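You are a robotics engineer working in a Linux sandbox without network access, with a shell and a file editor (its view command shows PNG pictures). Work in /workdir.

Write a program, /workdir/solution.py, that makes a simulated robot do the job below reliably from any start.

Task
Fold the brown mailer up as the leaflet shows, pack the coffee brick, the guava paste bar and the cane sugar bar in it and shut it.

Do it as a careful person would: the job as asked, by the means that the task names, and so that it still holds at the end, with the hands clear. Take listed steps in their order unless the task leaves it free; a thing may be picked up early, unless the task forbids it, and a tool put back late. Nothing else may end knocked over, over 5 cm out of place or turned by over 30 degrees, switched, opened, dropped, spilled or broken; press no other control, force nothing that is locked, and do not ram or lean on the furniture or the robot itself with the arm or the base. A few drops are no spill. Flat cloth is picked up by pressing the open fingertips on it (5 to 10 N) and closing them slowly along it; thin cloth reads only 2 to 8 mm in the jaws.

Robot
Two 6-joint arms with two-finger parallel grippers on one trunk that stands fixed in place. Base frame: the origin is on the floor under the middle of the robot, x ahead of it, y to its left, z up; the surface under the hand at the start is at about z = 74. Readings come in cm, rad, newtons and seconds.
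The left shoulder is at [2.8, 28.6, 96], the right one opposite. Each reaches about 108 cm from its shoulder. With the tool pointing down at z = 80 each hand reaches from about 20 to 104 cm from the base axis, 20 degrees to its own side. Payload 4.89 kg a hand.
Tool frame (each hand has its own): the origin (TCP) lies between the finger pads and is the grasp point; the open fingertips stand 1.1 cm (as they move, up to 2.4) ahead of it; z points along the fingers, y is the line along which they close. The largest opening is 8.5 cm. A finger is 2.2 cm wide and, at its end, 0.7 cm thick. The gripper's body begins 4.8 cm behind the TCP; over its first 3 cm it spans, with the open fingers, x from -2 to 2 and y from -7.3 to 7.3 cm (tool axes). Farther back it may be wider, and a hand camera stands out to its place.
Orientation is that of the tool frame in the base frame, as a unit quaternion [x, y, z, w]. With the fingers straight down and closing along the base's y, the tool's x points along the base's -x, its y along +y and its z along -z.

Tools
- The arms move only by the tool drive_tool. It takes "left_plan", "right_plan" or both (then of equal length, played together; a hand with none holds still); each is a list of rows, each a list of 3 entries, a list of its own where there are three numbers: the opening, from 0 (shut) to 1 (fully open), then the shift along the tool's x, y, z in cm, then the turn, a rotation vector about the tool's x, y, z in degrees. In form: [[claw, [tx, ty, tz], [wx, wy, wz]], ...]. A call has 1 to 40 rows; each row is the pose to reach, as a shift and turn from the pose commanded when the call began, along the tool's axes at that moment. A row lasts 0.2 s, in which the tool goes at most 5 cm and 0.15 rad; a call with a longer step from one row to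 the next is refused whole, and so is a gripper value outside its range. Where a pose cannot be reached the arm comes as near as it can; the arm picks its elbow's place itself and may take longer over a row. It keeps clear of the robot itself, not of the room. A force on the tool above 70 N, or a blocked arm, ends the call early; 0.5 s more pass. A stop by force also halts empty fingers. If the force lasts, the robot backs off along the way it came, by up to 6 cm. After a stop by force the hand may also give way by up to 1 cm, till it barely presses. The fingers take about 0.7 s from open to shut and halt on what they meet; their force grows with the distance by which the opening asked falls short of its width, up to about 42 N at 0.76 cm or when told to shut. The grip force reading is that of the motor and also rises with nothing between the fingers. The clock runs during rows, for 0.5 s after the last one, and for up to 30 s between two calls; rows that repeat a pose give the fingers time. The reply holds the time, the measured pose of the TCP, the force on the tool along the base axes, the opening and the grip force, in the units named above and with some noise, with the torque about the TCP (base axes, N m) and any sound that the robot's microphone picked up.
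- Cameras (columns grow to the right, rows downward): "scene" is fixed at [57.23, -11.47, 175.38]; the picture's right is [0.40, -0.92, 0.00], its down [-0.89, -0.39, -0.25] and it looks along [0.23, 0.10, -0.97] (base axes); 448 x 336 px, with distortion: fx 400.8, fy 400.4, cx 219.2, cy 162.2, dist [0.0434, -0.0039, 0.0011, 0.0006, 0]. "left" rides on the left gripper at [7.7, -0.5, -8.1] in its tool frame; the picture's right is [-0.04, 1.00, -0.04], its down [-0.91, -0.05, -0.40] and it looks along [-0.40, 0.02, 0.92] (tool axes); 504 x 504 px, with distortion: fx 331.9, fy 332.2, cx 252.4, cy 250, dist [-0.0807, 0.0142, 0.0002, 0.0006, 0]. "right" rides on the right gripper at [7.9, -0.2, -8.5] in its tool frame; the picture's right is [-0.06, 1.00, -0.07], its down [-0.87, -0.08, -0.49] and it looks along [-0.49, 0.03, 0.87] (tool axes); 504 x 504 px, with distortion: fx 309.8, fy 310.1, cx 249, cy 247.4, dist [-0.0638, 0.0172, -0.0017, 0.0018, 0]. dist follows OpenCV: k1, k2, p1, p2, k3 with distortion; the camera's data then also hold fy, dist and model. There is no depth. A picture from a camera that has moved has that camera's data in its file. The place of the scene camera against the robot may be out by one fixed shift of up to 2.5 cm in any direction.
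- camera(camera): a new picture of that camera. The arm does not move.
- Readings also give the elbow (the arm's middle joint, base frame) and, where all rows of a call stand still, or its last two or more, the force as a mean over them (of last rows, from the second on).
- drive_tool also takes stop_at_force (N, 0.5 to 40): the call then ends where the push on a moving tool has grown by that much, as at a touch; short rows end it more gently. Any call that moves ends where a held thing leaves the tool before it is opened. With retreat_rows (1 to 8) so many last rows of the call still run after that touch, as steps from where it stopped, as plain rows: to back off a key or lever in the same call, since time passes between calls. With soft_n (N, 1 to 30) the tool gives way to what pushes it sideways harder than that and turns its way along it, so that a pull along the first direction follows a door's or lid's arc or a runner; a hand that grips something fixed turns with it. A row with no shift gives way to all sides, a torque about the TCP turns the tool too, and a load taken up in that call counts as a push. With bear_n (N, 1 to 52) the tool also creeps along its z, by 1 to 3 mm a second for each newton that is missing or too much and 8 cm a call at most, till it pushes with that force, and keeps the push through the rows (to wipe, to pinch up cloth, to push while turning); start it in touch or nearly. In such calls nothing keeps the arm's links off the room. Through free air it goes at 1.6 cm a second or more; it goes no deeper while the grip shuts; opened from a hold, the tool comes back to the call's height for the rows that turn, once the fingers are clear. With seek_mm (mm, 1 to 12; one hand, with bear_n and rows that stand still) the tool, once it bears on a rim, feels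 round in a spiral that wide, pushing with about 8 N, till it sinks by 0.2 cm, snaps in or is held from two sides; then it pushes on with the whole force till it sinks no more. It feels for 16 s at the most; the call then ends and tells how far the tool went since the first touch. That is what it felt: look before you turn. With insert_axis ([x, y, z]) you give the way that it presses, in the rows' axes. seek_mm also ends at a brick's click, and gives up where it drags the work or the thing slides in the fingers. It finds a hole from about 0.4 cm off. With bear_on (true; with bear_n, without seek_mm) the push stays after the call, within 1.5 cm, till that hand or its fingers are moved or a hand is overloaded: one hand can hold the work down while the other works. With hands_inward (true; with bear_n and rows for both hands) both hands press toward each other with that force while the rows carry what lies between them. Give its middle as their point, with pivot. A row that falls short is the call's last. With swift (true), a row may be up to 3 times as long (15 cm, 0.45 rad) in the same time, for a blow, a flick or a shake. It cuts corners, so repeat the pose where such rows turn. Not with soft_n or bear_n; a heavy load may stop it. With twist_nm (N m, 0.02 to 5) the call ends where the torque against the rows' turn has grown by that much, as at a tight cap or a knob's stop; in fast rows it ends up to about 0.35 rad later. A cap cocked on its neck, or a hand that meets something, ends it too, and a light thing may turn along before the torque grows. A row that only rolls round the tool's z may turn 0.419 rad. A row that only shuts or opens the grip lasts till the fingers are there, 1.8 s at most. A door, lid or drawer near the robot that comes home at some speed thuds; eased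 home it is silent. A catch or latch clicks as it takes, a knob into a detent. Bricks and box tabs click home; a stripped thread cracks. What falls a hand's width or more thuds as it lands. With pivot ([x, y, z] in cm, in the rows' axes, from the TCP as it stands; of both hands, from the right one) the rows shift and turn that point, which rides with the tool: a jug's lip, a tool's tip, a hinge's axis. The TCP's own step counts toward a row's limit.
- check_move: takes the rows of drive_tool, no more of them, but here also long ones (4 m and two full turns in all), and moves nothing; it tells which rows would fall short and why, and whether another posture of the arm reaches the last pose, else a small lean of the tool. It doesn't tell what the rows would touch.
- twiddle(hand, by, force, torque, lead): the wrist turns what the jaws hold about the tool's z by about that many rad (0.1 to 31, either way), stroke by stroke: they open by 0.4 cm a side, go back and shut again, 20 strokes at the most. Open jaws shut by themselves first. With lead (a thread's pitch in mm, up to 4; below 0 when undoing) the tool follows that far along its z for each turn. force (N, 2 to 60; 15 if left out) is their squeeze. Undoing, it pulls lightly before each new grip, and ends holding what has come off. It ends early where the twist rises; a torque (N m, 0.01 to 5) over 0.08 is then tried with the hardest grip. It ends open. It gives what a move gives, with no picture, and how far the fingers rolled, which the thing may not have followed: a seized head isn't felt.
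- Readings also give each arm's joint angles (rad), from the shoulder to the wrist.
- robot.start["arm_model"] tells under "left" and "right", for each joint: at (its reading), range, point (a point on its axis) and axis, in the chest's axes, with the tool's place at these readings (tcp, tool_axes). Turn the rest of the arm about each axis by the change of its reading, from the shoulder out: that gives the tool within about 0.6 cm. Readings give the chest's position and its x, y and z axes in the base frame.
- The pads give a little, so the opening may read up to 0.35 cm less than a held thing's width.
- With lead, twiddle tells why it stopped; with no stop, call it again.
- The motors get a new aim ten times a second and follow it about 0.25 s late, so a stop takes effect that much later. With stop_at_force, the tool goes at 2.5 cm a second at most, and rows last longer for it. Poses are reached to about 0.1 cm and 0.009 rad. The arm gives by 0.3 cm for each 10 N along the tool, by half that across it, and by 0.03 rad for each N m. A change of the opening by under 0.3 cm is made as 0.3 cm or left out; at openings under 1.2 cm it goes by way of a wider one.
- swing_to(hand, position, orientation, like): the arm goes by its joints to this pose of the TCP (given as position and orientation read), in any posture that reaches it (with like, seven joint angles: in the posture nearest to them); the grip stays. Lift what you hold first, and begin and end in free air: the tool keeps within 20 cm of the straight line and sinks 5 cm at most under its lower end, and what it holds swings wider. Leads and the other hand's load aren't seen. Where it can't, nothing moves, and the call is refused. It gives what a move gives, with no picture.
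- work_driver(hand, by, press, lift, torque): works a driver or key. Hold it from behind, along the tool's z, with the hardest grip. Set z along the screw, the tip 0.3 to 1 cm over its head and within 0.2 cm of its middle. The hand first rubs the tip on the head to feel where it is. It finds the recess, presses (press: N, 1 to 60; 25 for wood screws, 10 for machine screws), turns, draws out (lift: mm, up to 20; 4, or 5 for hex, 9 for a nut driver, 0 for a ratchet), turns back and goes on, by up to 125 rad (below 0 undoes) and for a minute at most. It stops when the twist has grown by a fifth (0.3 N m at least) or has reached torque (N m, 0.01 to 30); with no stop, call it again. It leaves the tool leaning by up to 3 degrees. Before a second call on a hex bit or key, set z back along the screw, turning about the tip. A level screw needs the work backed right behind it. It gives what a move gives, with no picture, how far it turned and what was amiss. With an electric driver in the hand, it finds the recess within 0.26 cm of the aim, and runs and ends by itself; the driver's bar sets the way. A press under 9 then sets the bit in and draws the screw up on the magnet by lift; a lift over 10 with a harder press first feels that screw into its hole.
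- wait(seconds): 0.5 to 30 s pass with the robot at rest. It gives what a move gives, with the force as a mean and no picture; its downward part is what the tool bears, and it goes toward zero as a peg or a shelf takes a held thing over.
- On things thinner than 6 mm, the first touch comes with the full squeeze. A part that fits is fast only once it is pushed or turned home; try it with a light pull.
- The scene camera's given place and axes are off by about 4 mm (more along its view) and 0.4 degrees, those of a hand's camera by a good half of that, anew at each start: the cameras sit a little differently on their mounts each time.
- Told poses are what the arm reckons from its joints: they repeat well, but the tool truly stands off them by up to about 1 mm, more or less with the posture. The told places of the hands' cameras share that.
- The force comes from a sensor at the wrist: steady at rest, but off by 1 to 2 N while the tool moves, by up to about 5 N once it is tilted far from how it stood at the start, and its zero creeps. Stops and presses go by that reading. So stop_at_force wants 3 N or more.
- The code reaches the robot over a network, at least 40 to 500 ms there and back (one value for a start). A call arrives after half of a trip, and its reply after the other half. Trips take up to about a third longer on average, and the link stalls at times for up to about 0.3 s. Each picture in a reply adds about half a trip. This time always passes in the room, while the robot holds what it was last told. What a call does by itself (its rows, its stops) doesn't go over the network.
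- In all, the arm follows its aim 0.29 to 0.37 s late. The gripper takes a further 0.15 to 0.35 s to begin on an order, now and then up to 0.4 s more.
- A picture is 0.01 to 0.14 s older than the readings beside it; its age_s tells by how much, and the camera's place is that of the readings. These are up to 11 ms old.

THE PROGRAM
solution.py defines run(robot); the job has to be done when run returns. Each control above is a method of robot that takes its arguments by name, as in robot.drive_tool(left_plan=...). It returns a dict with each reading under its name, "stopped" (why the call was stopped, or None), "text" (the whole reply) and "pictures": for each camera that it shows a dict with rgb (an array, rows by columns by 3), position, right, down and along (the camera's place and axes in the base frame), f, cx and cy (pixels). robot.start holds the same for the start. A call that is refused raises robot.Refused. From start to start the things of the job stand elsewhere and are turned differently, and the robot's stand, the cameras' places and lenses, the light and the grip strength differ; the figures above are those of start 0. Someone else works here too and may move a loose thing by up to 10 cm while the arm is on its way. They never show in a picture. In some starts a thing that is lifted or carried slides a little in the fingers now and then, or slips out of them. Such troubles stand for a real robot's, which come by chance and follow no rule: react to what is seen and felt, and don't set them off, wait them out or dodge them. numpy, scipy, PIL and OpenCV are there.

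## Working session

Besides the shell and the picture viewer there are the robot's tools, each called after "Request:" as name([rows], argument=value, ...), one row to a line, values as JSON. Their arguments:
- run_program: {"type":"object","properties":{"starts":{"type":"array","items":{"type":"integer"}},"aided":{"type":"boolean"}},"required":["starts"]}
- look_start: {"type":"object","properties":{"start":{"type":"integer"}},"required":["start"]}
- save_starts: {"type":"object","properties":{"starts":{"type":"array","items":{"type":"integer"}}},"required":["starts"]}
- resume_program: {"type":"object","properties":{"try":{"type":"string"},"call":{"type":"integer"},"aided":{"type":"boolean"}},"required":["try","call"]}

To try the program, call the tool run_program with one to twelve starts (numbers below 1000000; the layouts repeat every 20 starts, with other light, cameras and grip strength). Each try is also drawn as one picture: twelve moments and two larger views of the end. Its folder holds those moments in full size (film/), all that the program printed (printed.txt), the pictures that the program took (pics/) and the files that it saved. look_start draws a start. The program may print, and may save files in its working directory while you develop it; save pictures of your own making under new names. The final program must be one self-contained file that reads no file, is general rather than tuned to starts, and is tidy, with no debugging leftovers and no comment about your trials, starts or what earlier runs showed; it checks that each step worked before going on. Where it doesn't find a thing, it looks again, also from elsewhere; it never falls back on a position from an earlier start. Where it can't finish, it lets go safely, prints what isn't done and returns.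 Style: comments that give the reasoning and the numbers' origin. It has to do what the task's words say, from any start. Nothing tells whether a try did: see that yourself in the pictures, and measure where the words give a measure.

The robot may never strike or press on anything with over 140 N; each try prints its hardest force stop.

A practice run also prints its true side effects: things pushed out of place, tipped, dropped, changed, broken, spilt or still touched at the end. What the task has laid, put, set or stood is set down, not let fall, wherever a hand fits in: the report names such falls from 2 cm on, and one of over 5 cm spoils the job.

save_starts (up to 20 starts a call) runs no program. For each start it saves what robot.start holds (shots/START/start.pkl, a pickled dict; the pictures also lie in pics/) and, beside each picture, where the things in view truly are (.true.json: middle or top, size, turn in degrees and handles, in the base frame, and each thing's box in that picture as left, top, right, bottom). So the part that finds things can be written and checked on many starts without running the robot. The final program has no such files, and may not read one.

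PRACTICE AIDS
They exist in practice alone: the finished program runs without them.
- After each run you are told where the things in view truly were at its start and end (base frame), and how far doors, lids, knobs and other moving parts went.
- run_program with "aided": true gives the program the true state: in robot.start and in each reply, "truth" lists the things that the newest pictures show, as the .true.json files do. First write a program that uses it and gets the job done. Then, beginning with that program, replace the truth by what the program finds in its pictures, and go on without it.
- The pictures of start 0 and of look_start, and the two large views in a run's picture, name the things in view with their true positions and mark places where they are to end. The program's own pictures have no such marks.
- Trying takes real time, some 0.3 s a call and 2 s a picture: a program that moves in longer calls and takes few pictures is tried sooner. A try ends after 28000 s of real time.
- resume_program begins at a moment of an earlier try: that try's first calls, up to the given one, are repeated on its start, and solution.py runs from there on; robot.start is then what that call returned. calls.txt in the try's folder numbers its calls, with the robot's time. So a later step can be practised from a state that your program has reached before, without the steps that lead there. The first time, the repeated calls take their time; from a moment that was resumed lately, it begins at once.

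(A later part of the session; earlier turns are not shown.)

```bash
cd /workdir && sed -n 470,910p src/d_job.py
```

```text
        The base lies 12 cm or more from the table's edge, so it may come 3 cm nearer.
        """
        first = wrap(self.mailer.yaw + 90, 180) - 90

        def cost(place):
            return (10 * max(0, 1.5 - self.room(place, 14)) + 2 * max(0, self.strain(place) + 1)
                    + np.linalg.norm(place.origin - self.mailer.origin) / 4
                    + abs(place.yaw - first) / 60 + abs(place.yaw + 90) / 40)

        return min((Mailer(self.mailer.origin + (x, y, 0), yaw) for x in (-3, 0, 3)
                    for y in range(-10, 11, 2) for yaw in range(-115, -60, 5)), key=cost)

    def turn_round(self):
        """Carry the mailer by its upright lid to a place where both hands can work on it.

        It turns about the middle of its base, just high enough to pass over the gifts,
        and keeps a little to the near side because the leaflet stands behind.
        """
        if self.mailer.faces_robot() and self.strain(self.mailer) < 2:
            return
        self.rest()
        self.eyes.look({'back': self.folds['back']})
        self.note_gifts(next(self.lookouts()))
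        place, hand = self.good_place(), self.nearer(self.mailer.origin)
        angle = wrap(place.yaw - self.mailer.yaw)
        swing = angle * hand.side
        way, near = (place.origin - self.mailer.origin) @ hand.frame(), -hand.frame()[0]
        twist = 90 if self.mailer.faces_robot() else 90 * np.sign(swing)

        def carried(part, height=CARRY):
            tip, turn = self.hanging(twist, height)
            shift = way * part + near * abs(angle) / 60 * sind(180 * part)
            return rz(swing * part) @ tip + shift, rz(swing * part) @ turn

        self.grip_lid(hand, twist)
        hand.go([carried(0)], 6)
        stages = sweep(0, 1, 50 / max(abs(angle), 50))
        for first, last in zip(stages, stages[1:]):
            hand.go([carried(part) for part in np.linspace(first, last, 9)])
            if hand.width() < CARD / 2:
                raise Hindered('the mailer slipped from the fingers')
        hand.go([carried(1, 0)], 6)
        self.mailer.origin, self.mailer.yaw = place.origin, place.yaw
        self.rest()
        self.eyes.look({'back': 88})

    # ------------------------------------------------------------------ ears and side walls

    def fold_ear(self, worker, wall):
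        """Sweep an ear far in.

        The push is low and rises a little on the way: if it tipped the ear's wall
        inward, the ear's corner would dip into the slot in the base and catch there.
        """
        self.hold_front(worker.other, deep=True)
        sign, ear = (1 if wall == 'back' else -1), wall + ' ear'

        def at(angle, aside=(0, 0, 0)):
            # At the back the hand pitches forward to pass under the lid's wing.
            turn = tool(np.interp(angle, (40, 80), (50, 45)), 0,
                        np.interp(angle, (-20, 40), (0, 15)) * (sign > 0))
            height = np.interp(angle, (10, 55, 115, 165), (2.2, 1.1, 1.8, 1.3))
            tip = contact({'front': 90, 'back': 88, ear + '+': angle}, ear + '+', 12.7,
                          sign * (WALL_Y + height), turn)[0]
            return tip + vec(*aside) * (1, sign, 1), turn, 0

        worker.go([at(-45, (9, 2, 7)), at(-45, (3, 2, 2.5))], 20)
        worker.go([at(-45, (-1.2, 1.9, 0)), *map(at, sweep(-40, 165, 10))], 8, dwell=1)
        worker.go([*map(at, sweep(155, 60, 10)), at(60, (6, 0, 5.5)), self.perch(worker)], 20)
        self.eyes.look({worker.own(ear): 85, 'back': self.folds['back']})
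        if self.folds[worker.own(ear)] < 65:
            raise Hindered(f'a {ear} did not stay in')

    def set_back(self, worker):
        """Stand the back wall at 87 degrees, where the friction of its crease keeps it.

        Further in, the wing is in the side flap's way; further out, the ear is.
        """
        if 84.5 < self.folds['back'] < 90.5:
            return
        now, goal = (spot({'back': angle}, 'tuck', 5, 24.5) for angle in (self.folds['back'], 87))
        worker.go([(now + vec(14, -3, 5), tool(35, -90), OPEN), (now + vec(3.5, 0, 5),)], 20)
        worker.go([(now,), (goal,)], 12)
        worker.set_gap(0.5)
        worker.set_gap(6)
        worker.go([(goal + vec(3.5, 0, 5),), (goal + vec(15, -3, 5),), self.perch(worker)], 20)
        self.eyes.look({'back': 87})

    def lift_flap(self, worker):
        """Raise the outer wall and bend the rest of the flap in over it.

        The holder tips the box so that a finger gets under the flap. Pushed from
        there, the creases break from the base outward. That order matters: if the inner
        crease gives before the top one, the tab ends too high to reach its slot. So the
        finger then pushes only 2 cm beyond them, which loads the top one a third more.
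        """
        holder = worker.other
        far = FLAP_END if self.folds[holder.own('outer')] < 20 else SIDE_X
        tipping = self.tipping(holder, (far, 0), vec(0, np.degrees(5.2 / (FLAP_END + far)), 0))

        def at(outer, bend, lever, twist=-90):
            lean = np.interp(outer, (25, 70), (55, 20))
            inner = min(bend / 2, 10)
            return contact({'outer+': outer, 'top+': bend - inner, 'inner+': inner}, 'inner+',
                           INNER_X + lever, -1, tool(lean, twist, 5),
                           off=2 * tand(max(0, 90 - lean - outer - bend)))

        # The hand leans over only as it goes in, so that the forearm keeps off the room's wall.
        way = [((x, -1, z), tool(lean, -90, 5), 0)
               for x, z, lean in ((25.3, 8, 42), (24.8, 3.6, 46), (23, 2.7, 52), (20.5, 2, 55))]
        self.arms.go({holder: tipping, worker: way[:2]}, 20)
        worker.go(way[2:], 8)
        holder.go(tipping[::-1], 8)
        worker.go([at(outer, 8, np.interp(outer, (55, 85), (4.5, 2))) for outer in sweep(20, 90, 5)]
                  + [at(90, bend, 2) for bend in sweep(12, 62, 5)], 10)
        worker.go([at(90, 62, 2 + 2.5 * part, -90 + 90 * part) for part in sweep(0, 1, 0.08)], 8)

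    def roll_flap(self, worker):
        """Roll the inner wall down with one finger while the other backs the outer wall."""
        def at(bend, spread=1.0):
            top = np.interp(bend, (62, 140, 150, 180), (52, 130, 130, 60))
            point = spot({'outer+': 90, 'top+': top, 'inner+': bend - top}, 'inner+',
                         INNER_X + 4.5, -1, -CARD / 2)
            lean = np.interp(bend, (90, 170), (20, 0))
            gap = spread * min(6, (9.5 - point[0]) / cosd(lean) + max(0, 90 - bend) / 20)
            return point + ry(lean) @ vec(gap / 2, 0, 0), tool(lean, 0, 5), gap

        worker.go([at(62, spread) for spread in sweep(0, 1, 0.12)], 5)
        worker.go([at(bend) for bend in (*sweep(62, 150, 3.5), *sweep(152, 180, 1.5))], 5)
        worker.set_gap(0.25)
        pinched = worker.width()
        worker.set_gap(3.4)
        worker.go([((9, -1.3, 8.5),)], 10)
        if not 0.6 < pinched < 1.3:     # three layers of card
            raise Hindered('the side wall did not close up double')

    def seat_tab(self, worker):
        """Press on the inner side of the double wall's top, with about 15 N, to seat the tab."""
        worker.set_gap(0)
        worker.go([((8.4, -1, 7.3), tool(pitch=5))], 10)
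        worker.go([((8.4, -1, 5.65),)], 1.5)
        worker.go([((8.4, -1, 7),), ((9, -1, 9.5),)], 6)
        worker.go([((15, -2, 12),), self.perch(worker)], 20)

    def fold_side(self, worker):
        self.hold_front(worker.other, deep=True)
        self.eyes.look({'back': self.folds['back']})
        self.set_back(worker)
        clicks = self.arms.clicks
        self.lift_flap(worker)
        self.roll_flap(worker)
        self.seat_tab(worker)
        for panel, angle in (('outer', 90), ('top', 95), ('inner', 85),
                             ('front ear', 90), ('back ear', 90)):
            self.folds[worker.own(panel)] = angle
        self.folds['back'] = 89
        self.eyes.look()
        if self.arms.clicks == clicks:
            raise Hindered('the tab did not click into its slot')

    # ---------------------------------------------------------------------------- packing

    def approach(self, hand, gift):
        """Heading and pitch of a hand that is to grip a gift's long sides."""
        outward = gift.foot - SHOULDER[hand.name]
        bearing = np.degrees(np.arctan2(outward[1], outward[0]))
        heading = bearing + wrap(gift.yaw - bearing, 180) - 90
        # The camera stands out by 8 cm: turn it away from the lid and its wings.
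        if off_lid(*self.mailer.from_base(gift.foot - 8 * rz(heading)[:, 1])[:2]) < 3.8:
            heading += 180
        # A far gift is reached by pitching the wrist toward the arm.
        for pitch in range(6, 31, 3):
            if hand.stretch(gift.foot + 4 * UP, rz(heading) @ tool(pitch=pitch)) < 0:
                break
        return heading, pitch

    def close_in(self, hand, gift):
        """Bring the open fingers right over a gift, looking twice on the way down.

        The first look measures it. The second, too near to show it whole, tells whether
        someone has moved it meanwhile; then the hand begins again from above. Gives the
        gift, or None if it has gone, and the hand's pitch.
        """
        def over(height):
            return (*hand.from_base(gift.foot + height * UP, rz(heading) @ tool(pitch=pitch)),
                    OPEN if height > 5 else gift.width + 1.5)

        for _ in range(TRIES):
            self.make_room(hand, gift)
            heading, pitch = self.approach(hand, gift)
            path = [((*hand.aim()[0][:2], ALOFT),), over(ALOFT)]
            for height, speed, leeway in ((11, 22, 3), (3, 12, 1.2)):
                hand.go(path + [over(height)], speed, dwell=1)
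                aimed = gift
                gift = self.eyes.find_gift([self.eyes.view(hand.name)], gift.name, gift.foot, 14)
                if not gift:
                    return None, pitch
                turned = wrap(gift.yaw - aimed.yaw, 180)
                along, across, _ = (gift.foot - aimed.foot) @ aimed.axes
                if max(abs(along), 2 * abs(across), abs(turned) / 10) > leeway:
                    break
                heading, path = heading + turned, []
            else:
                return aimed, pitch
        return None, pitch

    def make_room(self, hand, gift):
        """Slide the box away from a gift that lies too near it for the open hand."""
        x, y, _ = hand.from_base(gift.foot, DOWN)[0]
        if min(off_walls(x, y), off_lid(x, y)) > 6.5:
            return
        way = next((way for way in range(12) if min(off_walls(x + way, y), off_lid(x + way, y)) > 8), 12)
        self.stand_clear()
        self.rest()
        self.hold_front(hand.other, deep=False)
        hand.other.shift(vec(0, 0, 0.4))
        hand.other.shift(vec(way, 0, 0), 5)
        self.mailer.origin = hand.other.to_base(vec(way, 0, 0), DOWN)[0]
        self.rest()
        self.eyes.look()
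        self.stand_clear()

    def nudge(self, hand, gift):
        """Push a gift along its length, away from the table's edges, so that it lies free."""
        inward = self.mailer.origin - gift.foot + (50, 0, 0)
        along = gift.axes[:, 0] * np.sign(gift.axes[:, 0] @ inward) @ hand.frame()
        start = hand.from_base(gift.foot, DOWN)[0] - along * (gift.size[0] / 2 + 2.2)
        hand.go([((*hand.aim()[0][:2], 6),), (start + 6 * UP, None, 1.6)], dwell=3)
        hand.go([(start + 0.4 * UP,)], stop_at_force=5)
        hand.shift(0.3 * UP)
        hand.shift(along * 8, stop_at_force=12)

    def pack(self, name, end):
        """Find a gift and lay it in the box, at the end given by its sign or in the middle."""
        for views in self.lookouts():
            gift = self.eyes.find_gift(views, name, self.mailer.origin, 60)
            if not gift:
                continue
            x, y, _ = self.mailer.from_base(gift.foot)
            if not off_walls(x, y):
                if end in self.widths:      # it slipped out over the box, and is in
                    return
                continue
            hand = max(self.arms.hands, key=lambda hand: hand.side * x)
            gift, pitch = self.close_in(hand, gift)
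            if gift:
                self.carry_in(hand, gift, pitch, end)
                return
        raise Hindered(f'the {name} was not found')

    def carry_in(self, hand, gift, pitch, end):
        """Take the gift under the hand, carry it low to the box and set it down in there.

        At the ends it goes in aslant, since the knuckles need room above the side wall.
        The middle one ends with the fingertips on its neighbours, 1 cm over the floor.
        """
        height = 0.6 if end else 0.8
        (x, y, _), turn = hand.aim()
        way = [((x, y, 4), turn), ((max(x, 25), min(y, 22), 4), turn), ((25, 2, 4), tool(pitch=pitch)),
               ((19, -2, 9.5), tool(pitch=pitch))]

        def held():
            # Rounded edges make a gift look 0 to 0.3 cm narrower than the fingers find it.
            return abs(hand.width() - gift.width - 0.15) < 0.4

        def check():
            if not held():
                raise Hindered(f'the {gift.name} is not between the fingers')

        def carry(path, speed=15, **options):
            touched = hand.go(path, speed, **options)
            check()
            return touched

        def put_back(_):
            if held():
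                hand.go([((*hand.aim()[0][:2], 9.5),), *way[::-1]])
                hand.go([((x, y, height),)], stop_at_force=5)
                hand.set_gap(gift.width + 1.5)

        if hand.go([((x, y, height),)], stop_at_force=6) and hand.tip()[2] > height + 0.3:
            self.nudge(hand, gift)
            raise Hindered(f'a finger came down on something beside the {gift.name}')
        hand.leave = put_back
        hand.set_gap(gift.width - 0.5)
        check()
        carry(way[:1], 8)
        carry(way[1:3], 18)
        width = self.widths[end] = hand.width()

        # Allow for how it sits now, in case it has slid in the fingers.
        tip = hand.tip()
        place = dict(zip('xyz', hand.to_base(tip - height * UP, turn)[0]), yaw=self.mailer.yaw + 90)
        seen = self.eyes.held_gift(hand, Gift({**gift.state, **place}))
        tipped = np.clip(seen.state['slope'], -10 - pitch, 30 - pitch) * (abs(seen.state['slope']) > 5)
        grip = rx(tipped) @ (tip - hand.from_base(seen.foot, turn)[0]) * (0, 1, 1)
        self.eyes.look()

        end *= hand.side
        slant = ry(-20 * end)
        if end:
            goal = vec(end * (7.0 - width), 0.35, 0.4) + slant @ (grip + (end * width / 2, 0, 0))
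        else:
            middle = hand.side * (self.widths[-1] - self.widths[1]) / 2
            goal = vec(middle, 0.35 + grip[1], 2.2)
        carry([way[3], ((end * 2, grip[1], 9.5), slant @ tool(pitch=pitch + tipped))], 14)
        if carry([(goal + slant @ UP * 2,), (goal,)], stop_at_force=5) and hand.tip()[2] > 5:
            raise Hindered(f'the {gift.name} caught on the rim')
        hand.leave = None
        hand.set_gap(width + 0.5)
        hand.go([((end * 2, -0.5, 9),), ((20, -3, 12), DOWN)])

    # ---------------------------------------------------------------------------- the lid

    def fold_tuck(self):
        """Break the tuck flap's crease by gripping the flap and tipping it forward."""
        worker = self.lead()[1]
        self.rest()
        self.hold_front(worker.other, deep=False)
        turn = tool(35, -90)

        def at(angle, back=0.0):
            return (spot({'back': 89.5, 'tuck': angle}, 'tuck', 5, 24)
                    - back * rx(angle) @ turn[:, 2], rx(angle) @ turn)

        worker.go([(at(0, 8)[0] + vec(10, -2, 0), turn, 6), at(0, 6)], 20)
        worker.go([at(0)], 12)
        self.pinch_card(worker, 'tuck flap')
        # Beyond 85 degrees the wrist would come down on the table.
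        worker.go([at(angle) for angle in sweep(5, 85, 5)])
        worker.go([at(angle) for angle in sweep(80, 40, 5)])
        worker.set_gap(3.4)
        worker.go([at(40, 7), ((22, -3, 20),), self.perch(worker)], 20)
        self.eyes.look({'tuck': 40})
        if self.folds['tuck'] < 25:
            raise Hindered('the tuck flap did not stay bent')

    def fold_wing(self):
        """Sweep a wing right round onto the lid, so that it stays a little past square."""
        worker = min(self.arms.hands, key=lambda hand: (self.folds[hand.own('wing')] > 85, bool(hand.leave)))
        self.hold_front(worker.other, deep=False)

        def at(angle, aside=(0, 0, 0), lid=0):
            part = np.interp(angle, (90, 170), (0, 1))
            turn = rx(15 * part) @ rz(-20 * part) @ tool(62)
            tip = contact({'back': 89.5, 'lid': lid, 'wing+': angle}, 'wing+', 12.3, 16.8, turn)[0]
            return tip + aside, turn, 0

        worker.go([at(-25, (7, 0, 2))], 20)
        worker.go([*map(at, sweep(-25, 175, 10)), at(175, lid=-4)], 10, dwell=10)
        worker.go([*map(at, sweep(165, 70, 10)), at(70, (10, -2, 2)), self.perch(worker)], 20)
        self.eyes.look({worker.own('wing'): 95})
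        if self.folds[worker.own('wing')] < 85:
            raise Hindered('a wing did not stay in')

    def shut_lid(self):
        """Fold the lid down with the tuck flap kept in, then press it home.

        The open jaws straddle the corner between the two: one finger holds the flap
        in at 118 degrees, so that its edge passes inside the front wall, while the
        other drives the lid.
        """
        worker, holder = self.lead()
        self.rest()
        self.eyes.look()
        holder.go([((16, -1, 11), tool(22, 90), 5.1), ((9.75, -1, 7.7),)], 12)
        self.press(holder, 6.55, 22)

        def straddle(lid, tuck, gap=None):
            folds = {'back': 89.5, 'lid': lid, 'tuck': tuck}
            pitch = np.interp(lid, (0, 68), (-15, 15))
            across, out = rx(pitch)[:, 1], -frames(folds)['lid'][0][:, 2]
            point = spot(folds, 'tuck', 2, TUCK_Y + np.interp(lid, (20, 60), (4, 3)), -CARD / 2)
            if gap is None:
                gap = (spot(folds, 'lid', 0, 20, -CARD / 2) - point) @ out / (across @ out)
            return point + across * gap / 2, tool(20, 90, pitch), gap

        tip, turn, gap = straddle(0, 40, 5.5)
        worker.go([((20, 0, 26), turn, gap), (tip + 5 * UP,)], 20)
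        worker.go([straddle(0, tuck, 5.9 - tuck / 100) for tuck in sweep(40, 118, 4)], 6)
        worker.go([straddle(lid, np.interp(lid, (54, 66), (118, 110)))
                   for lid in sweep(0, 66, 2)], 6)

        def on_lid(lid, gap):
            point = spot({'back': 89.5, 'lid': lid}, 'lid', 2, LID_Y + 5.2 + (lid - 66) / 8,
                         -CARD / 2)
            return point - rx(15)[:, 1] * gap / 2, None, gap

        # The front wall now holds the flap, so the front finger opens past that wall.
        worker.go([on_lid(66, gap) for gap in sweep(worker.gap, OPEN, 0.5)]
                  + [on_lid(lid, OPEN) for lid in sweep(68, 86, 2)], 6)
        worker.shift(-2 * UP, 2, stop_at_force=8)
        worker.shift(3 * UP, 4)
        worker.go([((10, -4, 14),), self.perch(worker)], 20)
        self.rest()
        self.eyes.look({'lid': 91, 'tuck': 89})
        if self.folds['lid'] < 86:
            raise Hindered('the lid did not stay shut')

    # ------------------------------------------------------------------------- the order

    def steps(self):
        """What the leaflet shows, in its order: (what it does, method, arguments)."""
        left, right = self.arms.hands
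        return [('finding the mailer', self.survey),
                ('back wall', self.raise_back),
                ('front wall', self.turn_round),
                ('front wall', self.raise_front),
                *(('ears', self.fold_ear, hand, wall) for hand in (right, left) for wall in ('back', 'front')),
                *(('side walls', self.fold_side, hand) for hand in (left, right)),
                *((f'packing the {name}', self.pack, name, end) for name, end in zip(GIFTS, (-1, 1, 0))),
                ('tuck flap', self.fold_tuck),
                ('first wing', self.fold_wing),
                ('second wing', self.fold_wing),
                ('shutting the lid', self.shut_lid)]

    def attempt(self, step, *arguments):
        """Do a step; after trouble, let go, look afresh and try again. True if it worked."""
        for number in range(TRIES):
            try:
                if number:
                    self.take_stock()
                step(*arguments)
                return True
            except Hindered as trouble:
                print(f'Trouble: {trouble}.')
                self.back_out()
        return False


def run(robot):
    job = Job(robot)
    steps = job.steps()
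    for number, (_, *step) in enumerate(steps):
        if not job.attempt(*step):
            print('Not done: ' + ', '.join(dict.fromkeys(what for what, *_ in steps[number:])) + '.')
            return
    print('The mailer is folded, packed and shut.')
```

```bash
cd /workdir && cat src/a_model.py src/b_arms.py
```

```text
"""Fold a die-cut mailer with two arms, pack three gifts in it and shut it.

Lengths are in cm, angles in degrees, forces in N.

The mailer's frame has its origin on the table under the middle of the base, x along
the base's long side, y toward the lid and z up. The blank is symmetric in x, so every
path is written for a hand on the +x side and mirrored for the other one.

Two traits of the card shape all the moves. A fresh crease is stiff up to about 25
degrees and soft once broken, and it then keeps only about 0.55 of the largest angle
it has seen. So a panel that is to stand square by itself is bent to some 160 degrees.
And the blank weighs next to nothing, so one hand holds it whenever the other pushes.
"""
import contextlib
import copy
import itertools

import cv2
import numpy as np
from scipy.spatial.transform import Rotation

# ---------------------------------------------------------------------------- geometry

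UP = np.array([0.0, 0.0, 1.0])


def vec(*values):
    return np.array(values, float)


def sind(angle):
    return np.sin(np.radians(angle))


def cosd(angle):
    return np.cos(np.radians(angle))


def tand(angle):
    return np.tan(np.radians(angle))


def rot(degrees):
    """Matrix of a rotation vector."""
    return cv2.Rodrigues(np.radians(np.asarray(degrees, float)))[0]


def rx(angle):
    return rot((angle, 0, 0))


def ry(angle):
    return rot((0, angle, 0))


def rz(angle):
    return rot((0, 0, angle))


def wrap(angle, period=360):
    return (angle + period / 2) % period - period / 2


def sweep(first, last, step):
    """Evenly spaced values from first to last, at most step apart."""
    return np.linspace(first, last, int(np.ceil(abs(last - first) / step)) + 1)


# -------------------------------------------------------------------------- the mailer

# The die's measures on the flat blank, as the hand cameras show them.
CARD = 0.3          # thickness; the creases turn about the middle of it
WALL_Y = 5.15       # creases of the front and back walls
SIDE_X = 9.33       # creases of the outer side walls
FRONT_END = -11.68  # free edge of the front wall
LID_Y = 11.72       # crease between back wall and lid
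TUCK_Y = 21.63      # crease between lid and tuck flap
INNER_X = 16.51     # crease between a side wall's narrow top and its inner wall
FLAP_END = 22.8     # free edge of an inner wall
WING_END = 13.8     # free edge of a wing of the lid


def die():
    """Panels, parents first: name -> (parent, point on crease, crease axis, outline).

    Side panels end in '+' or '-'. Outlines run anticlockwise, and a positive fold
    lifts a panel toward the inside of the box.
    """
    def whole(half):
        return half + [(-x, y) for x, y in half[::-1]]

    panels = {
        'base': (None, (0, 0), (1, 0), whole([(SIDE_X, -WALL_Y), (SIDE_X, WALL_Y)])),
        'front': ('base', (0, -WALL_Y), (-1, 0), whole([(9, FRONT_END), (9, -WALL_Y)])),
        'back': ('base', (0, WALL_Y), (1, 0), whole([(9, WALL_Y), (9, LID_Y)])),
        'lid': ('back', (0, LID_Y), (1, 0), whole([(8.22, LID_Y), (8.22, TUCK_Y)])),
        'tuck': ('lid', (0, TUCK_Y), (1, 0), whole(
            [(7.75, TUCK_Y), (7.75, 25.4), (7.5, 26.4), (6.75, 27.17), (5.7, 27.45)])),
    }
    ear = [(9, 5.45), (13.4, 5.5), (13.75, 5.9), (13.75, 9.85), (11.25, 11.25), (9, 11.45)]
    sides = {
        'outer': ('base', [(SIDE_X, -5.28), (15.84, -5.28), (15.84, 5.28), (SIDE_X, 5.28)]),
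        'top': ('outer', [(15.84, -4.87), (INNER_X, -4.87), (INNER_X, 4.87), (15.84, 4.87)]),
        'inner': ('top', [(INNER_X, -4.87), (FLAP_END, -4.55), (FLAP_END, 4.55), (INNER_X, 4.87)]),
        'front ear': ('front', [(x, -y) for x, y in ear[::-1]]),
        'back ear': ('back', ear),
        'wing': ('lid', [(8.22, 11.9), (9.6, 12.2), (10.9, 12.9), (12.2, 14), (WING_END, 16.1),
                         (WING_END, 19), (8.22, 20.9)]),
    }
    for sign, tag in ((1, '+'), (-1, '-')):
        for name, (parent, outline) in sides.items():
            panels[name + tag] = (parent + tag if parent in sides else parent,
                                  (sign * outline[0][0], 0), (0, -sign),
                                  [(sign * x, y) for x, y in outline][::sign])
    return panels


PANELS = die()


def frames(folds):
    """For each panel, the turn and shift that take it from flat to the given folds."""
    placed = {None: (np.eye(3), np.zeros(3))}
    for name, (parent, point, axis, _) in PANELS.items():
        turn, shift = placed[parent]
        angle = folds.get(name, 0)
        if angle:
            fold, pivot = rot(vec(*axis, 0) * angle), vec(*point, CARD / 2)
            turn, shift = turn @ fold, turn @ (pivot - fold @ pivot) + shift
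        placed[name] = (turn, shift)
    return placed


def spot(folds, panel, x, y, depth=0.0):
    """Where the blank's point x, y gets to; depth counts from mid-card to the inside."""
    turn, shift = frames(folds)[panel]
    return turn @ vec(x, y, CARD / 2 + depth) + shift


def off_walls(x, y):
    """How far a point on the table lies from the walls of the folded box."""
    return np.hypot(max(abs(x) - SIDE_X, 0), max(abs(y) - WALL_Y, 0))


def off_lid(x, y):
    """The same from the upright lid with its wings spread."""
    return np.hypot(max(abs(x) - WING_END, 0), y - WALL_Y)


class Mailer:
    """What is known of the mailer: its frame in the base frame and its folds."""

    def __init__(self, origin, yaw, folds=()):
        self.origin = np.array(origin, float)
        self.yaw = yaw
        self.folds = dict.fromkeys(PANELS, 0.0)
        self.folds.update(folds)

    def to_base(self, points):
        return np.asarray(points) @ rz(self.yaw).T + self.origin

    def from_base(self, points):
        return (np.asarray(points) - self.origin) @ rz(self.yaw)

    def faces_robot(self):
        """True with the front wall toward the robot and the lid away from it."""
        return sind(self.yaw) < 0

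    def room(self, points, back):
        """How far points stay off the open blank, which reaches to y = back."""
        x, y, _ = self.from_base(points).T
        flaps = np.maximum(abs(x) - FLAP_END - 1, abs(y) - 5.3)
        return np.minimum(flaps, np.max([abs(x) - 14, -14 - y, y - back], axis=0)).min()


# Each gift's usual length, width and thickness, which may differ by some percent, and
# its log colour as differences, which no camera's colour cast changes: brightness less
# the table's, redness and yellowness less the card's.
GIFTS = {'coffee brick': ((8.2, 5.1, 2.0), (0, -0.27, -0.24)),
         'guava paste bar': ((7.2, 4.1, 1.7), (0.25, 0.64, 0.07)),
         'cane sugar bar': ((6.6, 4.05, 1.7), (0.4, 0.06, 0.62))}


class Gift:
    """A gift: the middle of its underside, the heading and slope of its length, its size."""

    def __init__(self, state):
        self.state, self.name = state, state['gift']
        self.foot, self.yaw = vec(state['x'], state['y'], state['z']), state['yaw']
        self.axes = rz(self.yaw) @ ry(state['slope'])
        self.size = state['scale'] * vec(*GIFTS[self.name][0])
        self.width = self.size[1]

    def outline(self):
        """The corners and the middles of the sides of its top, in the base frame."""
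        ring = [(1, -1), (1, 0), (1, 1), (0, 1), (-1, 1), (-1, 0), (-1, -1), (0, -1)]
        return np.array([(x / 2, y / 2, 1) for x, y in ring]) * self.size @ self.axes.T + self.foot

    def distance(self, point):
        """How far a point on the table lies from the gift."""
        return np.linalg.norm(np.maximum(abs((point - self.foot) @ self.axes) - self.size / 2, 0))

# ---------------------------------------------------------------------------- the arms

OPEN = 8.5
MOST_ROWS = 40
# Fingers down and closing along x, the hand's camera on the front side.
DOWN = np.array([[0.0, -1, 0], [-1, 0, 0], [0, 0, -1]])
# From the arm model: upper arm and forearm add up to 81.7 cm. The elbow stays a little
# bent, and folds by 152 degrees at most, which keeps the wrist off the shoulder.
SHOULDER = {'left': vec(6, 42, 96), 'right': vec(6, -42, 96)}
SHORTEST, LONGEST = 20, 80.3


class Hindered(Exception):
    """A step did not do what it should; the text says what was seen or felt."""


def tool(lean=0.0, twist=0.0, pitch=0.0):
    """Orientation with the wrist leaning out to the hand's side and pitched to the front.

    A twist of 90 puts the camera on the outer side, one of -90 on the inner side.
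    """
    return rx(pitch) @ ry(lean) @ rz(twist) @ DOWN


def ahead(gap):
    """How far the fingertips stand ahead of the TCP: they swing on 5.75 cm links,
    which gives the stated 1.1 cm when open and 2.4 cm when shut."""
    return np.sqrt(5.75 ** 2 - (gap / 2 - 0.55) ** 2) - 3.3


def standoff(turn, normal):
    """Reach of the shut tips along a normal: a block of 2.2 x 1.4 cm, rounded by 0.4 cm."""
    return 0.4 + 0.7 * abs(normal @ turn[:, 0]) + 0.3 * abs(normal @ turn[:, 1])


def contact(folds, panel, x, y, turn, gap=0.0, off=0.0):
    """Waypoint that sets the fingertip on the outside of a panel at the blank's x, y."""
    out = -frames(folds)[panel][0][:, 2]
    centre = spot(folds, panel, x, y, -CARD / 2) + out * (off + standoff(turn, out))
    return centre + 0.4 * turn[:, 2], turn, gap


def legal_steps(first, last):
    """The poses up to last, split so that no row exceeds 5 cm or 8.6 degrees."""
    shift = last[0] - first[0]
    swing = Rotation.from_matrix(first[1].T @ last[1]).as_rotvec(degrees=True)
    count = int(max(np.linalg.norm(shift) / 4.9, np.linalg.norm(swing) / 8.4)) + 1
    return [(first[0] + shift * part, first[1] @ rot(swing * part), last[2])
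            for part in np.arange(1, count + 1) / count]


class Hand:
    """One hand, steered in the mailer's frame, mirrored so that its own side is +x.

    A waypoint is (middle of the fingertips, orientation, gap). Entries that are left
    out or None stay as they are.
    """

    def __init__(self, arms, name):
        self.arms, self.name, self.other = arms, name, None
        self.gap = min(self.width(), OPEN)
        self.tcp, self.axes = self.measured()
        self.leave = None   # while the hand holds the mailer: how to let go of it
        self.bearing = -UP

    @property
    def side(self):
        return 1 if (self.name == 'right') == self.arms.mailer.faces_robot() else -1

    def own(self, panel):
        return panel + ('+' if self.side > 0 else '-')

    def frame(self):
        return rz(self.arms.mailer.yaw) * (self.side, 1, 1)

    def measured(self):
        reading = self.arms.reading
        return (np.array(reading[self.name + '_position']),
                Rotation.from_quat(reading[self.name + '_orientation']).as_matrix())

    def width(self):
        return self.arms.reading[self.name + '_finger_gap']

    def force(self):
        return np.array(self.arms.reading[self.name + '_ft_force']) @ self.frame()

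    def from_base(self, tip, axes):
        frame = self.frame()
        return (tip - self.arms.mailer.origin) @ frame, frame.T @ axes * (1, self.side, 1)

    def to_base(self, tip, turn):
        frame = self.frame()
        return self.arms.mailer.origin + frame @ tip, frame @ turn * (1, self.side, 1)

    def aim(self):
        """Commanded place of the fingertips and orientation."""
        return self.from_base(self.tcp + self.axes[:, 2] * ahead(self.gap), self.axes)

    def tip(self):
        """Measured place of the fingertips."""
        tcp, axes = self.measured()
        return self.from_base(tcp + axes[:, 2] * ahead(self.gap), axes)[0]

    def stretch(self, tip, axes):
        """How far a base-frame pose lies beyond the arm's reach; negative within it.

        The last two axes cross 26 cm behind the tips, 13.4 cm beside the arm's plane
        and 10 cm from the end of the forearm.
        """
        wrist = tip - 26 * axes[:, 2] - SHOULDER[self.name]
        offset = np.sign(SHOULDER[self.name][1]) * np.arcsin(min(1, 13.4 / np.hypot(*wrist[:2])))
        normal = rz(np.degrees(np.arctan2(wrist[1], wrist[0]) + offset))[:, 1]
        link = np.cross(axes[:, 2], normal)
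        end = wrist - 10 * link / np.linalg.norm(link)
        return np.linalg.norm(end - normal * (end @ normal)) - LONGEST

    def eased(self, tip, axes):
        """Lean the wrist toward the shoulder or away from it till the pose is in reach."""
        for _ in range(12):
            excess = self.stretch(tip, axes)
            excess -= np.clip(excess, SHORTEST - LONGEST, 0)
            if abs(excess) < 0.02:
                break
            axis = np.cross(axes[:, 2], tip - SHOULDER[self.name])
            axes = rot(axis / np.linalg.norm(axis) * np.clip(2 * excess, -6, 6)) @ axes
        return axes

    def poses(self, waypoints, speed):
        """Cut a path into one base-frame pose for each row of 0.2 s."""
        (tip, turn), gap = self.aim(), self.gap
        poses = [(self.tcp, self.axes, gap)]
        for waypoint in waypoints:
            goal = [now if new is None else new
                    for now, new in zip((tip, turn, gap), (*waypoint, None, None, None))]
            shift = np.asarray(goal[0], float) - tip
            swing = Rotation.from_matrix(turn.T @ goal[1]).as_rotvec(degrees=True)
            count = max(1, int(np.ceil(max(np.linalg.norm(shift) / (0.2 * speed),
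                                           np.linalg.norm(swing) / 7.4) - 1e-6)))
            for part in np.arange(1, count + 1) / count:
                point, axes = self.to_base(tip + shift * part, turn @ rot(swing * part))
                axes, opening = self.eased(point, axes), gap + (goal[2] - gap) * part
                poses += legal_steps(poses[-1], (point - axes[:, 2] * ahead(opening), axes, opening))
            tip, turn, gap = tip + shift, goal[1], goal[2]
        return poses[1:]

    def row(self, pose):
        tcp, axes, gap = pose
        swing = Rotation.from_matrix(self.axes.T @ axes).as_rotvec(degrees=True)
        return [float(np.clip(gap / OPEN, 0, 1)), ((tcp - self.tcp) @ self.axes).tolist(),
                swing.tolist()]

    def distance(self, pose):
        """How far a pose is from the commanded one, two degrees counting as 1 cm."""
        _, shift, swing = self.row(pose)
        return np.linalg.norm(shift) + np.linalg.norm(swing) / 2

    def go(self, waypoints, speed=15, **options):
        return self.arms.go({self: waypoints}, speed, **options)

    def shift(self, by, speed=15, **options):
        return self.go([(self.aim()[0] + by,)], speed, **options)

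    def set_gap(self, gap):
        """Open or shut with the tips in place, and give the fingers time to get there."""
        self.go([(None, None, part) for part in sweep(self.gap, gap, 1.0)[1:]] or [()], dwell=3)

    def bear(self, force, slant=0):
        """Press down from a little above, and keep pressing after the call."""
        self.bearing = rx(-slant) @ -UP
        axis = (self.frame() @ self.bearing @ self.axes).tolist()
        self.go([()], dwell=6, bear_n=force, insert_axis=axis, bear_on=True)

    def lift_off(self):
        """End a press. The aim lay up to 2 cm under the card, so first the arm relaxes."""
        self.go([(self.aim()[0] - self.bearing * rise,) for rise in (0.3, 0.7, 1.1, 1.5, 2, 2.6, 3.4)])
        self.tcp, self.axes = self.measured()


class Arms:
    """Plays the paths of one or both hands and keeps the newest reading."""

    def __init__(self, robot, mailer):
        self.robot, self.mailer, self.reading = robot, mailer, robot.start
        self.clicks = 0
        self.left, self.right = self.hands = Hand(self, 'left'), Hand(self, 'right')
        self.left.other, self.right.other = self.right, self.left

    def go(self, paths, speed=15, dwell=0, **options):
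        """Move along the waypoints in paths[hand]. True if a touch ended the move."""
        plans = {hand: hand.poses(path, speed) for hand, path in paths.items()}
        count = max(map(len, plans.values())) + dwell
        for plan in plans.values():
            plan += plan[-1:] * (count - len(plan))
        done = 0
        while done < count:
            end = min(count, done + MOST_ROWS)
            rows = {hand.name + '_plan': [hand.row(pose) for pose in plan[done:end]]
                    for hand, plan in plans.items()}
            try:
                self.reading = self.robot.drive_tool(**rows, **options)
            except self.robot.Refused as refusal:
                raise Hindered(f'a move was refused ({refusal})') from None
            stopped, text = self.reading['stopped'], self.reading['text']
            self.clicks += text.count('click')
            for hand, plan in plans.items():
                hand.tcp, hand.axes, hand.gap = plan[end - 1]
            # After a stop, a press or a row that fell short, the aim is where the hand is.
            short = 'out of reach' in text
            for hand in self.hands:
                if stopped or hand in plans and (short or 'bear_n' in options):
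                    hand.tcp, hand.axes = hand.measured()
            if short:
                raise Hindered('a pose was out of reach')
            if stopped and 'left the tool' in stopped:
                # This is also reported when a push ends, so carry on from the nearest
                # row. Steps that carry something check the finger gap themselves.
                done = min(range(done, end), key=lambda row: sum(
                    hand.distance(plan[row]) for hand, plan in plans.items()))
            elif stopped:
                if 'stop_at_force' not in options or 'limit' in stopped or 'blocked' in stopped:
                    raise Hindered(stopped)
                return True
            else:
                done = end
        return False
```

```bash
cd /workdir && cat looks.py gl.py show.py src/z_dev.py && ls runs | tail -40
```

```text
"""recorded looks of dev runs: looks('041_start100') -> list of dicts with 'files' {camera: png}"""
import json,glob,numpy as np,cv2
def looks(run):
    d='/workdir/runs/'+run; F={c:sorted(glob.glob(f'{d}/pics/*_{c}.png'),key=lambda p:int(p.split('/')[-1].split('_')[0])) for c in('scene','left','right')}; L=[]
    for l in open(d+'/looks.txt'):
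        k=json.loads(l); k['files']=[(c,F[c][n]) for c,n in k['pics'] if n<len(F[c])]; L.append(k)
    return L
def load(p):
    c=json.load(open(p.replace('.png','.json'))); c={k:(np.array(v) if isinstance(v,list) else v) for k,v in c.items()}
    c['rgb']=cv2.imread(p)[...,::-1].copy(); return c
if __name__=='__main__':
    import sys
    for i,k in enumerate(looks(sys.argv[1])): print(i,k['kind'][:4],k['where'],len(k['files']),k['files'][0][1].split('/')[-1][:3] if k['files'] else '',end=' | ')
import sys,re,glob
for f in sorted(glob.glob('runs/%s*/log.txt'%sys.argv[1])):
    out=[];cur=''
    for l in open(f):
        w=l.split()
        if l.startswith('STEP') and 'pack' in l: out.append('\n  '+w[3][:3])
        elif l.startswith(' G') and ('close_in' in l or 'carry_in' in l):
            m=re.search(r'err (.*)',l); out.append('|'+('H ' if 'carry_in' in l else '')+(re.sub(r' sl-?0$','',m.group(1)).replace('0.','.') if m else 'NONE'))
        elif 'carry_in' in l and re.search(r'carry_in:(29) ',l): out.append('|'+w[8])
        elif 'PRINT Trouble' in l: out.append('|TROUBLE')
    print(f[5:17],*out)
import sys,cv2,numpy as np
from looks import *
L=looks(sys.argv[1]); H=int(sys.argv[2]); T=[]
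for i in map(int,sys.argv[3:]):
    ims=[cv2.imread(f) for c,f in L[i]['files']]; ims=[cv2.resize(m,(m.shape[1]*H//m.shape[0],H),interpolation=cv2.INTER_AREA) for m in ims]
    t=np.hstack(ims); cv2.putText(t,str(i),(3,15),0,.6,(0,255,255),2); T.append(t)
rows=[[]]
for t in T:
    if sum(j.shape[1] for j in rows[-1])+t.shape[1]>1700: rows.append([])
    rows[-1].append(t)
rows=[np.hstack(r) for r in rows]; W=max(r.shape[1] for r in rows)
cv2.imwrite('v/a.png',np.vstack([np.pad(r,((0,0),(0,W-r.shape[1]),(0,0))) for r in rows]))


# ======================= development only =======================
import sys, json, time, traceback, builtins
np.set_printoptions(precision=2, suppress=True, linewidth=200)
def log(*a):
    with open('log.txt','a') as f: builtins.print(*a,file=f)
NAMES={'front':'front wall','back':'back wall','lid':'lid','tuck':'tuck flap'}
for _t,_w in(('+','right'),('-','left')):
    NAMES.update({'outer'+_t:_w+' outer wall','top'+_t:_w+' wall top','inner'+_t:_w+' inner wall','front ear'+_t:_w+' front ear','back ear'+_t:_w+' back ear','wing'+_t:_w+' lid wing'})
FINE={}
def _where():
    f=sys._getframe(2)
    while f and type(f.f_locals.get('self')).__name__!='Job': f=f.f_back
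    return '%s:%d'%(f.f_code.co_name,f.f_lineno-f.f_code.co_firstlineno) if f else '?'
class Spy:
    def __init__(s,robot):
        s.r=robot; s.start=robot.start; s.Refused=robot.Refused; s.n=0; s.T={}; s.fresh=set(); s.pics=[]; s.count={}; s.job=None; s.live={}; s.held={}
        if 'left_position' not in s.start: s.start=s.wait(seconds=0.5)
        s.note(robot.start)
    def note(s,r):
        for t in r.get('truth') or []: s.T[t['name']]=t; s.fresh.add(t['name'])
    def wait(s,**k): s.n+=1; return s.r.wait(**k)
    def camera(s,camera):
        s.n+=1; r=s.r.camera(camera=camera); s.note(r); k=s.count[camera]=s.count.get(camera,0)+1; s.pics.append((camera,k)); return r
    def drive_tool(s,**k):
        s.n+=1; r=s.r.drive_tool(**k); a=s.job.arms; a.reading=r; o=[]
        for h in a.hands:
            if h.name+'_plan' in k or h.leave:
                tcp,ax=h.measured(); t=h.from_base(tcp+ax[:,2]*ahead(min(h.width(),8.5)),ax)[0]; f=h.force()
                old=s.held.get(h.name); mv=h.name+'_plan' in k
                if mv or old is None or abs(old-f).max()>3: o.append('%s %.2f %.2f %.2f F%.0f %.0f %.0f g%.2f'%(h.name[0] if mv else '('+h.name[0],*t,*(f.round()+0),h.width())); s.held[h.name]=f
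        x=[('LEFT' if 'left the tool' in l else 'TOUCH' if 'changed by as much' in l else l[:110]) for l in r['text'].split('\n') if not l.startswith(('stops so far','t:','left_','right_','chest','left joints','right joints'))]
        T={t['name']:t for t in r.get('truth') or []}
        for key,v in NAMES.items():
            t=T.get('brown mailer '+v)
            if t and abs(t['now']-s.live.get(key,0))>2: s.live[key]=t['now']; o.append('%s=%.0f'%(_short(key),t['now']))
        t=T.get('brown mailer')
        if t:
            p=np.r_[a.mailer.from_base(t['centre'])[:2],wrap(t['yaw']-a.mailer.yaw)/4,t['tilt']/6]
            if abs(p-s.live.get('p',p*0)).max()>.3 and abs(p).max()>.3 and s.n>2: o.append('M %.1f %.1f y%.0f t%.0f'%(*p[:2],p[2]*4,p[3]*6)); s.live['p']=p
        log(' ',s.n,_where(),*o,*(['!!']+x if x else []))
        return r
    def truth(s):
        o={}
        if 'brown mailer' in s.fresh:
            m=s.T['brown mailer']; yaw=m['yaw']; num=den=0
            for n,p in {'left outer wall':(-9.33,0),'right outer wall':(9.33,0),'front wall':(0,-5.15),'back wall':(0,5.15)}.items():
                n='brown mailer '+n
                if n in s.fresh:
                    q=(rz(-yaw)@(np.array(s.T[n]['pivot'])-m['centre']))[:2]; num+=p[0]*q[1]-p[1]*q[0]; den+=p[0]**2+p[1]**2
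            o=dict(origin=[*m['centre'][:2],m['centre'][2]-.15],yaw=yaw+(np.clip(np.degrees(num/den),-.5,.5) if den else 0),tilt=m['tilt'])
        o['folds']={k:s.T['brown mailer '+v]['now'] for k,v in NAMES.items() if 'brown mailer '+v in s.fresh}
        o['gifts']={n:{k:s.T[n][k] for k in('centre','yaw','size','tilt')} for n in GIFTS if n in s.fresh}
        return o
    def record(s,kind,before,**k):
        a=s.job.arms; t=s.truth()
        d=dict(kind=kind,n=s.n,where=_where(),pics=s.pics,truth=t,before=before,reading={q:v for q,v in a.reading.items() if q.startswith(('left_','right_','chest'))},**k)
        with open('looks.txt','a') as f: f.write(json.dumps(d,default=lambda x:np.asarray(x).tolist())+'\n')
        s.pics=[]; s.fresh=set(); return t
def _state(m): return dict(origin=m.origin.tolist(),yaw=float(m.yaw),folds=dict(m.folds))
def _short(k): return ''.join(w[0] if ' ' in k and i==0 else w for i,w in enumerate(k.split()))
RealEyes=Eyes
class Eyes(RealEyes):
    seen={}
    def adopt(s,views,state,slack,least,folds=()):
        b=_state(s.mailer); ok=RealEyes.adopt(s,views,state,slack,least,folds); kind=sys._getframe(1).f_code.co_name
        t=s.robot.record({'find_mailer':'blank'}.get(kind,kind),b,expected=dict(folds)); m=Mailer((state['x'],state['y'],state['z']),state['yaw']); o=''
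        mv=np.r_[m.from_base(b['origin'])[:2],wrap(b['yaw']-m.yaw)/4]
        if 'origin' in t: o='err %.2f %.2f %.2f y%.1f'%(*-m.from_base(t['origin']),wrap(m.yaw-t['yaw']))+(' tilt %g'%t['tilt'] if t['tilt'] else '')
        show={k:v for k,v in t['folds'].items() if k not in folds and abs(v-s.seen.get(k,0))>2.5}; s.seen.update(show)
        log(' L',s.robot.n,_where(),'s%.2f'%score(views,mailer_shape,state,slack)[1],'' if ok else 'LOST',o,'moved %.1f %.1f %.0f'%tuple(-mv*(1,1,4)) if abs(mv).max()>.3 else '',*['%s %.0f/%.0f'%(_short(k),state[k],t['folds'].get(k,np.nan)) for k in folds],*['%s=%.0f'%(_short(k),v) for k,v in show.items()])
        return ok
    def tell(s,g,name,kind):
        t=s.robot.T.get(name); s.robot.record(kind,_state(s.mailer),name=name)
        log(' G',s.robot.n,_where(),name[:6],*([s.mailer.from_base(t['centre']).round(1),'tilt',t['tilt']] if t else []),'NONE' if not g else 'err %.2f %.2f %.2f y%.0f w%.2f sl%.0f'%(*(g.foot+g.axes[:,2]*g.size[2]/2-t['centre'])@rz(g.yaw),wrap(g.yaw-t['yaw'],180),g.width-t['size'][1],g.state['slope']) if t else g.foot); return g
    def find_gift(s,views,name,centre,reach): return s.tell(RealEyes.find_gift(s,views,name,centre,reach),name,'check' if reach<20 else 'gift')
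    def held_gift(s,h,g): return s.tell(RealEyes.held_gift(s,h,g),g.name,'held')
def print(*a): log('PRINT',*a); builtins.print(str(a[0])[:110])
RealJob,real_run=Job,run
def Job(spy):
    job=spy.job=RealJob(spy); go,attempt=job.arms.go,job.attempt
    def fine(*a,**k):
        globals()['MOST_ROWS']=FINE.get(_where().split(':')[0],40); return go(*a,**k)
    def att(step,*a):
        log('STEP',spy.n,step.__name__,*[getattr(x,'name',x) for x in a],'t=%.0f'%job.arms.reading['t']); return attempt(step,*a)
    job.arms.go,job.attempt=fine,att; return job
def run(robot): real_run(Spy(robot))
043_start234
043_start238
043_start239
044_start202
044_start216
044_start227
045_start201
045_start227
045_start231
045_start240
045_start241
045_start244
045_start245
045_start246
045_start247
045_start249
045_start251
045_start255
046_start227
046_start241
046_start251
046_start255
047_start203
047_start246
047_start255
048_start106
048_start226
049_start1000
049_start1002
049_start1003
049_start1008
049_start1010
049_start1012
049_start1013
049_start1014
049_start1016
049_start1019
050_start1002
050_start1003
050_start1012
```

```bash
cd /workdir && grep -n "^ G\|PRINT\|STEP" runs/050_start1002/log.txt | cut -c1-220 | head -60
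```

```text
1:STEP 0 survey t=0
7: G 9 note_gifts:3 coffee [-26.4  -7.2   1. ] tilt 0 err 38.10 -45.89 -0.05 y24 w0.19 sl0
8: G 9 note_gifts:3 guava  [33.5 13.8  0.9] tilt 0 err 0.24 -0.02 -0.11 y-0 w0.35 sl0
9: G 9 note_gifts:3 cane s [35.6 -8.2  1. ] tilt 0 err 0.03 -0.08 -0.25 y-0 w0.01 sl0
11:STEP 10 raise_back t=25
67:STEP 77 turn_round t=158
68:STEP 77 raise_front t=158
94:STEP 106 fold_ear right back t=212
104:STEP 119 fold_ear right front t=239
109:STEP 125 fold_ear left back t=254
121:STEP 140 fold_ear left front t=287
126:STEP 146 fold_side left t=302
146:STEP 169 fold_side right t=355
172:STEP 200 pack coffee brick -1 t=432
176: G 204 pack:3 coffee [-25.9  -7.3   1. ] tilt 0 err -0.09 -0.05 -0.08 y1 w0.04 sl0
178: G 206 close_in:18 coffee [-25.9  -7.3   1. ] tilt 0 err 0.01 0.00 -0.12 y0 w-0.16 sl0
180: G 208 close_in:18 coffee [-25.9  -7.3   1. ] tilt 0 NONE
182: G 211 pack:3 coffee [-25.9  -7.3   1. ] tilt 0 err 0.19 0.08 -0.09 y0 w-0.02 sl0
184: G 213 close_in:18 coffee [-25.9  -7.3   1. ] tilt 0 err 0.02 -0.02 -0.12 y0 w-0.16 sl0
186: G 215 close_in:18 coffee [-25.9  -7.3   1. ] tilt 0 NONE
188: G 218 pack:3 coffee [-25.9  -7.3   1. ] tilt 0 NONE
189:PRINT Trouble: the coffee brick was not found.
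196: G 227 pack:3 coffee [-25.9  -7.3   1. ] tilt 0 err -0.02 -0.03 -0.08 y1 w0.04 sl0
198: G 229 close_in:18 coffee [-25.9  -7.3   1. ] tilt 0 err 0.02 -0.02 -0.12 y0 w-0.16 sl0
200: G 231 close_in:18 coffee [-25.9  -7.3   1. ] tilt 0 NONE
202: G 234 pack:3 coffee [-25.9  -7.3   1. ] tilt 0 err 0.18 0.07 -0.09 y1 w-0.02 sl0
204: G 236 close_in:18 coffee [-25.9  -7.3   1. ] tilt 0 err 0.02 0.00 -0.12 y1 w-0.17 sl0
206: G 238 close_in:18 coffee [-25.9  -7.3   1. ] tilt 0 NONE
208: G 241 pack:3 coffee [-25.9  -7.3   1. ] tilt 0 NONE
209:PRINT Trouble: the coffee brick was not found.
211:PRINT Not done: packing the coffee brick, packing the guava paste bar, packing the cane sugar bar, tuck flap, first wing, second wing, shutting the lid.
```

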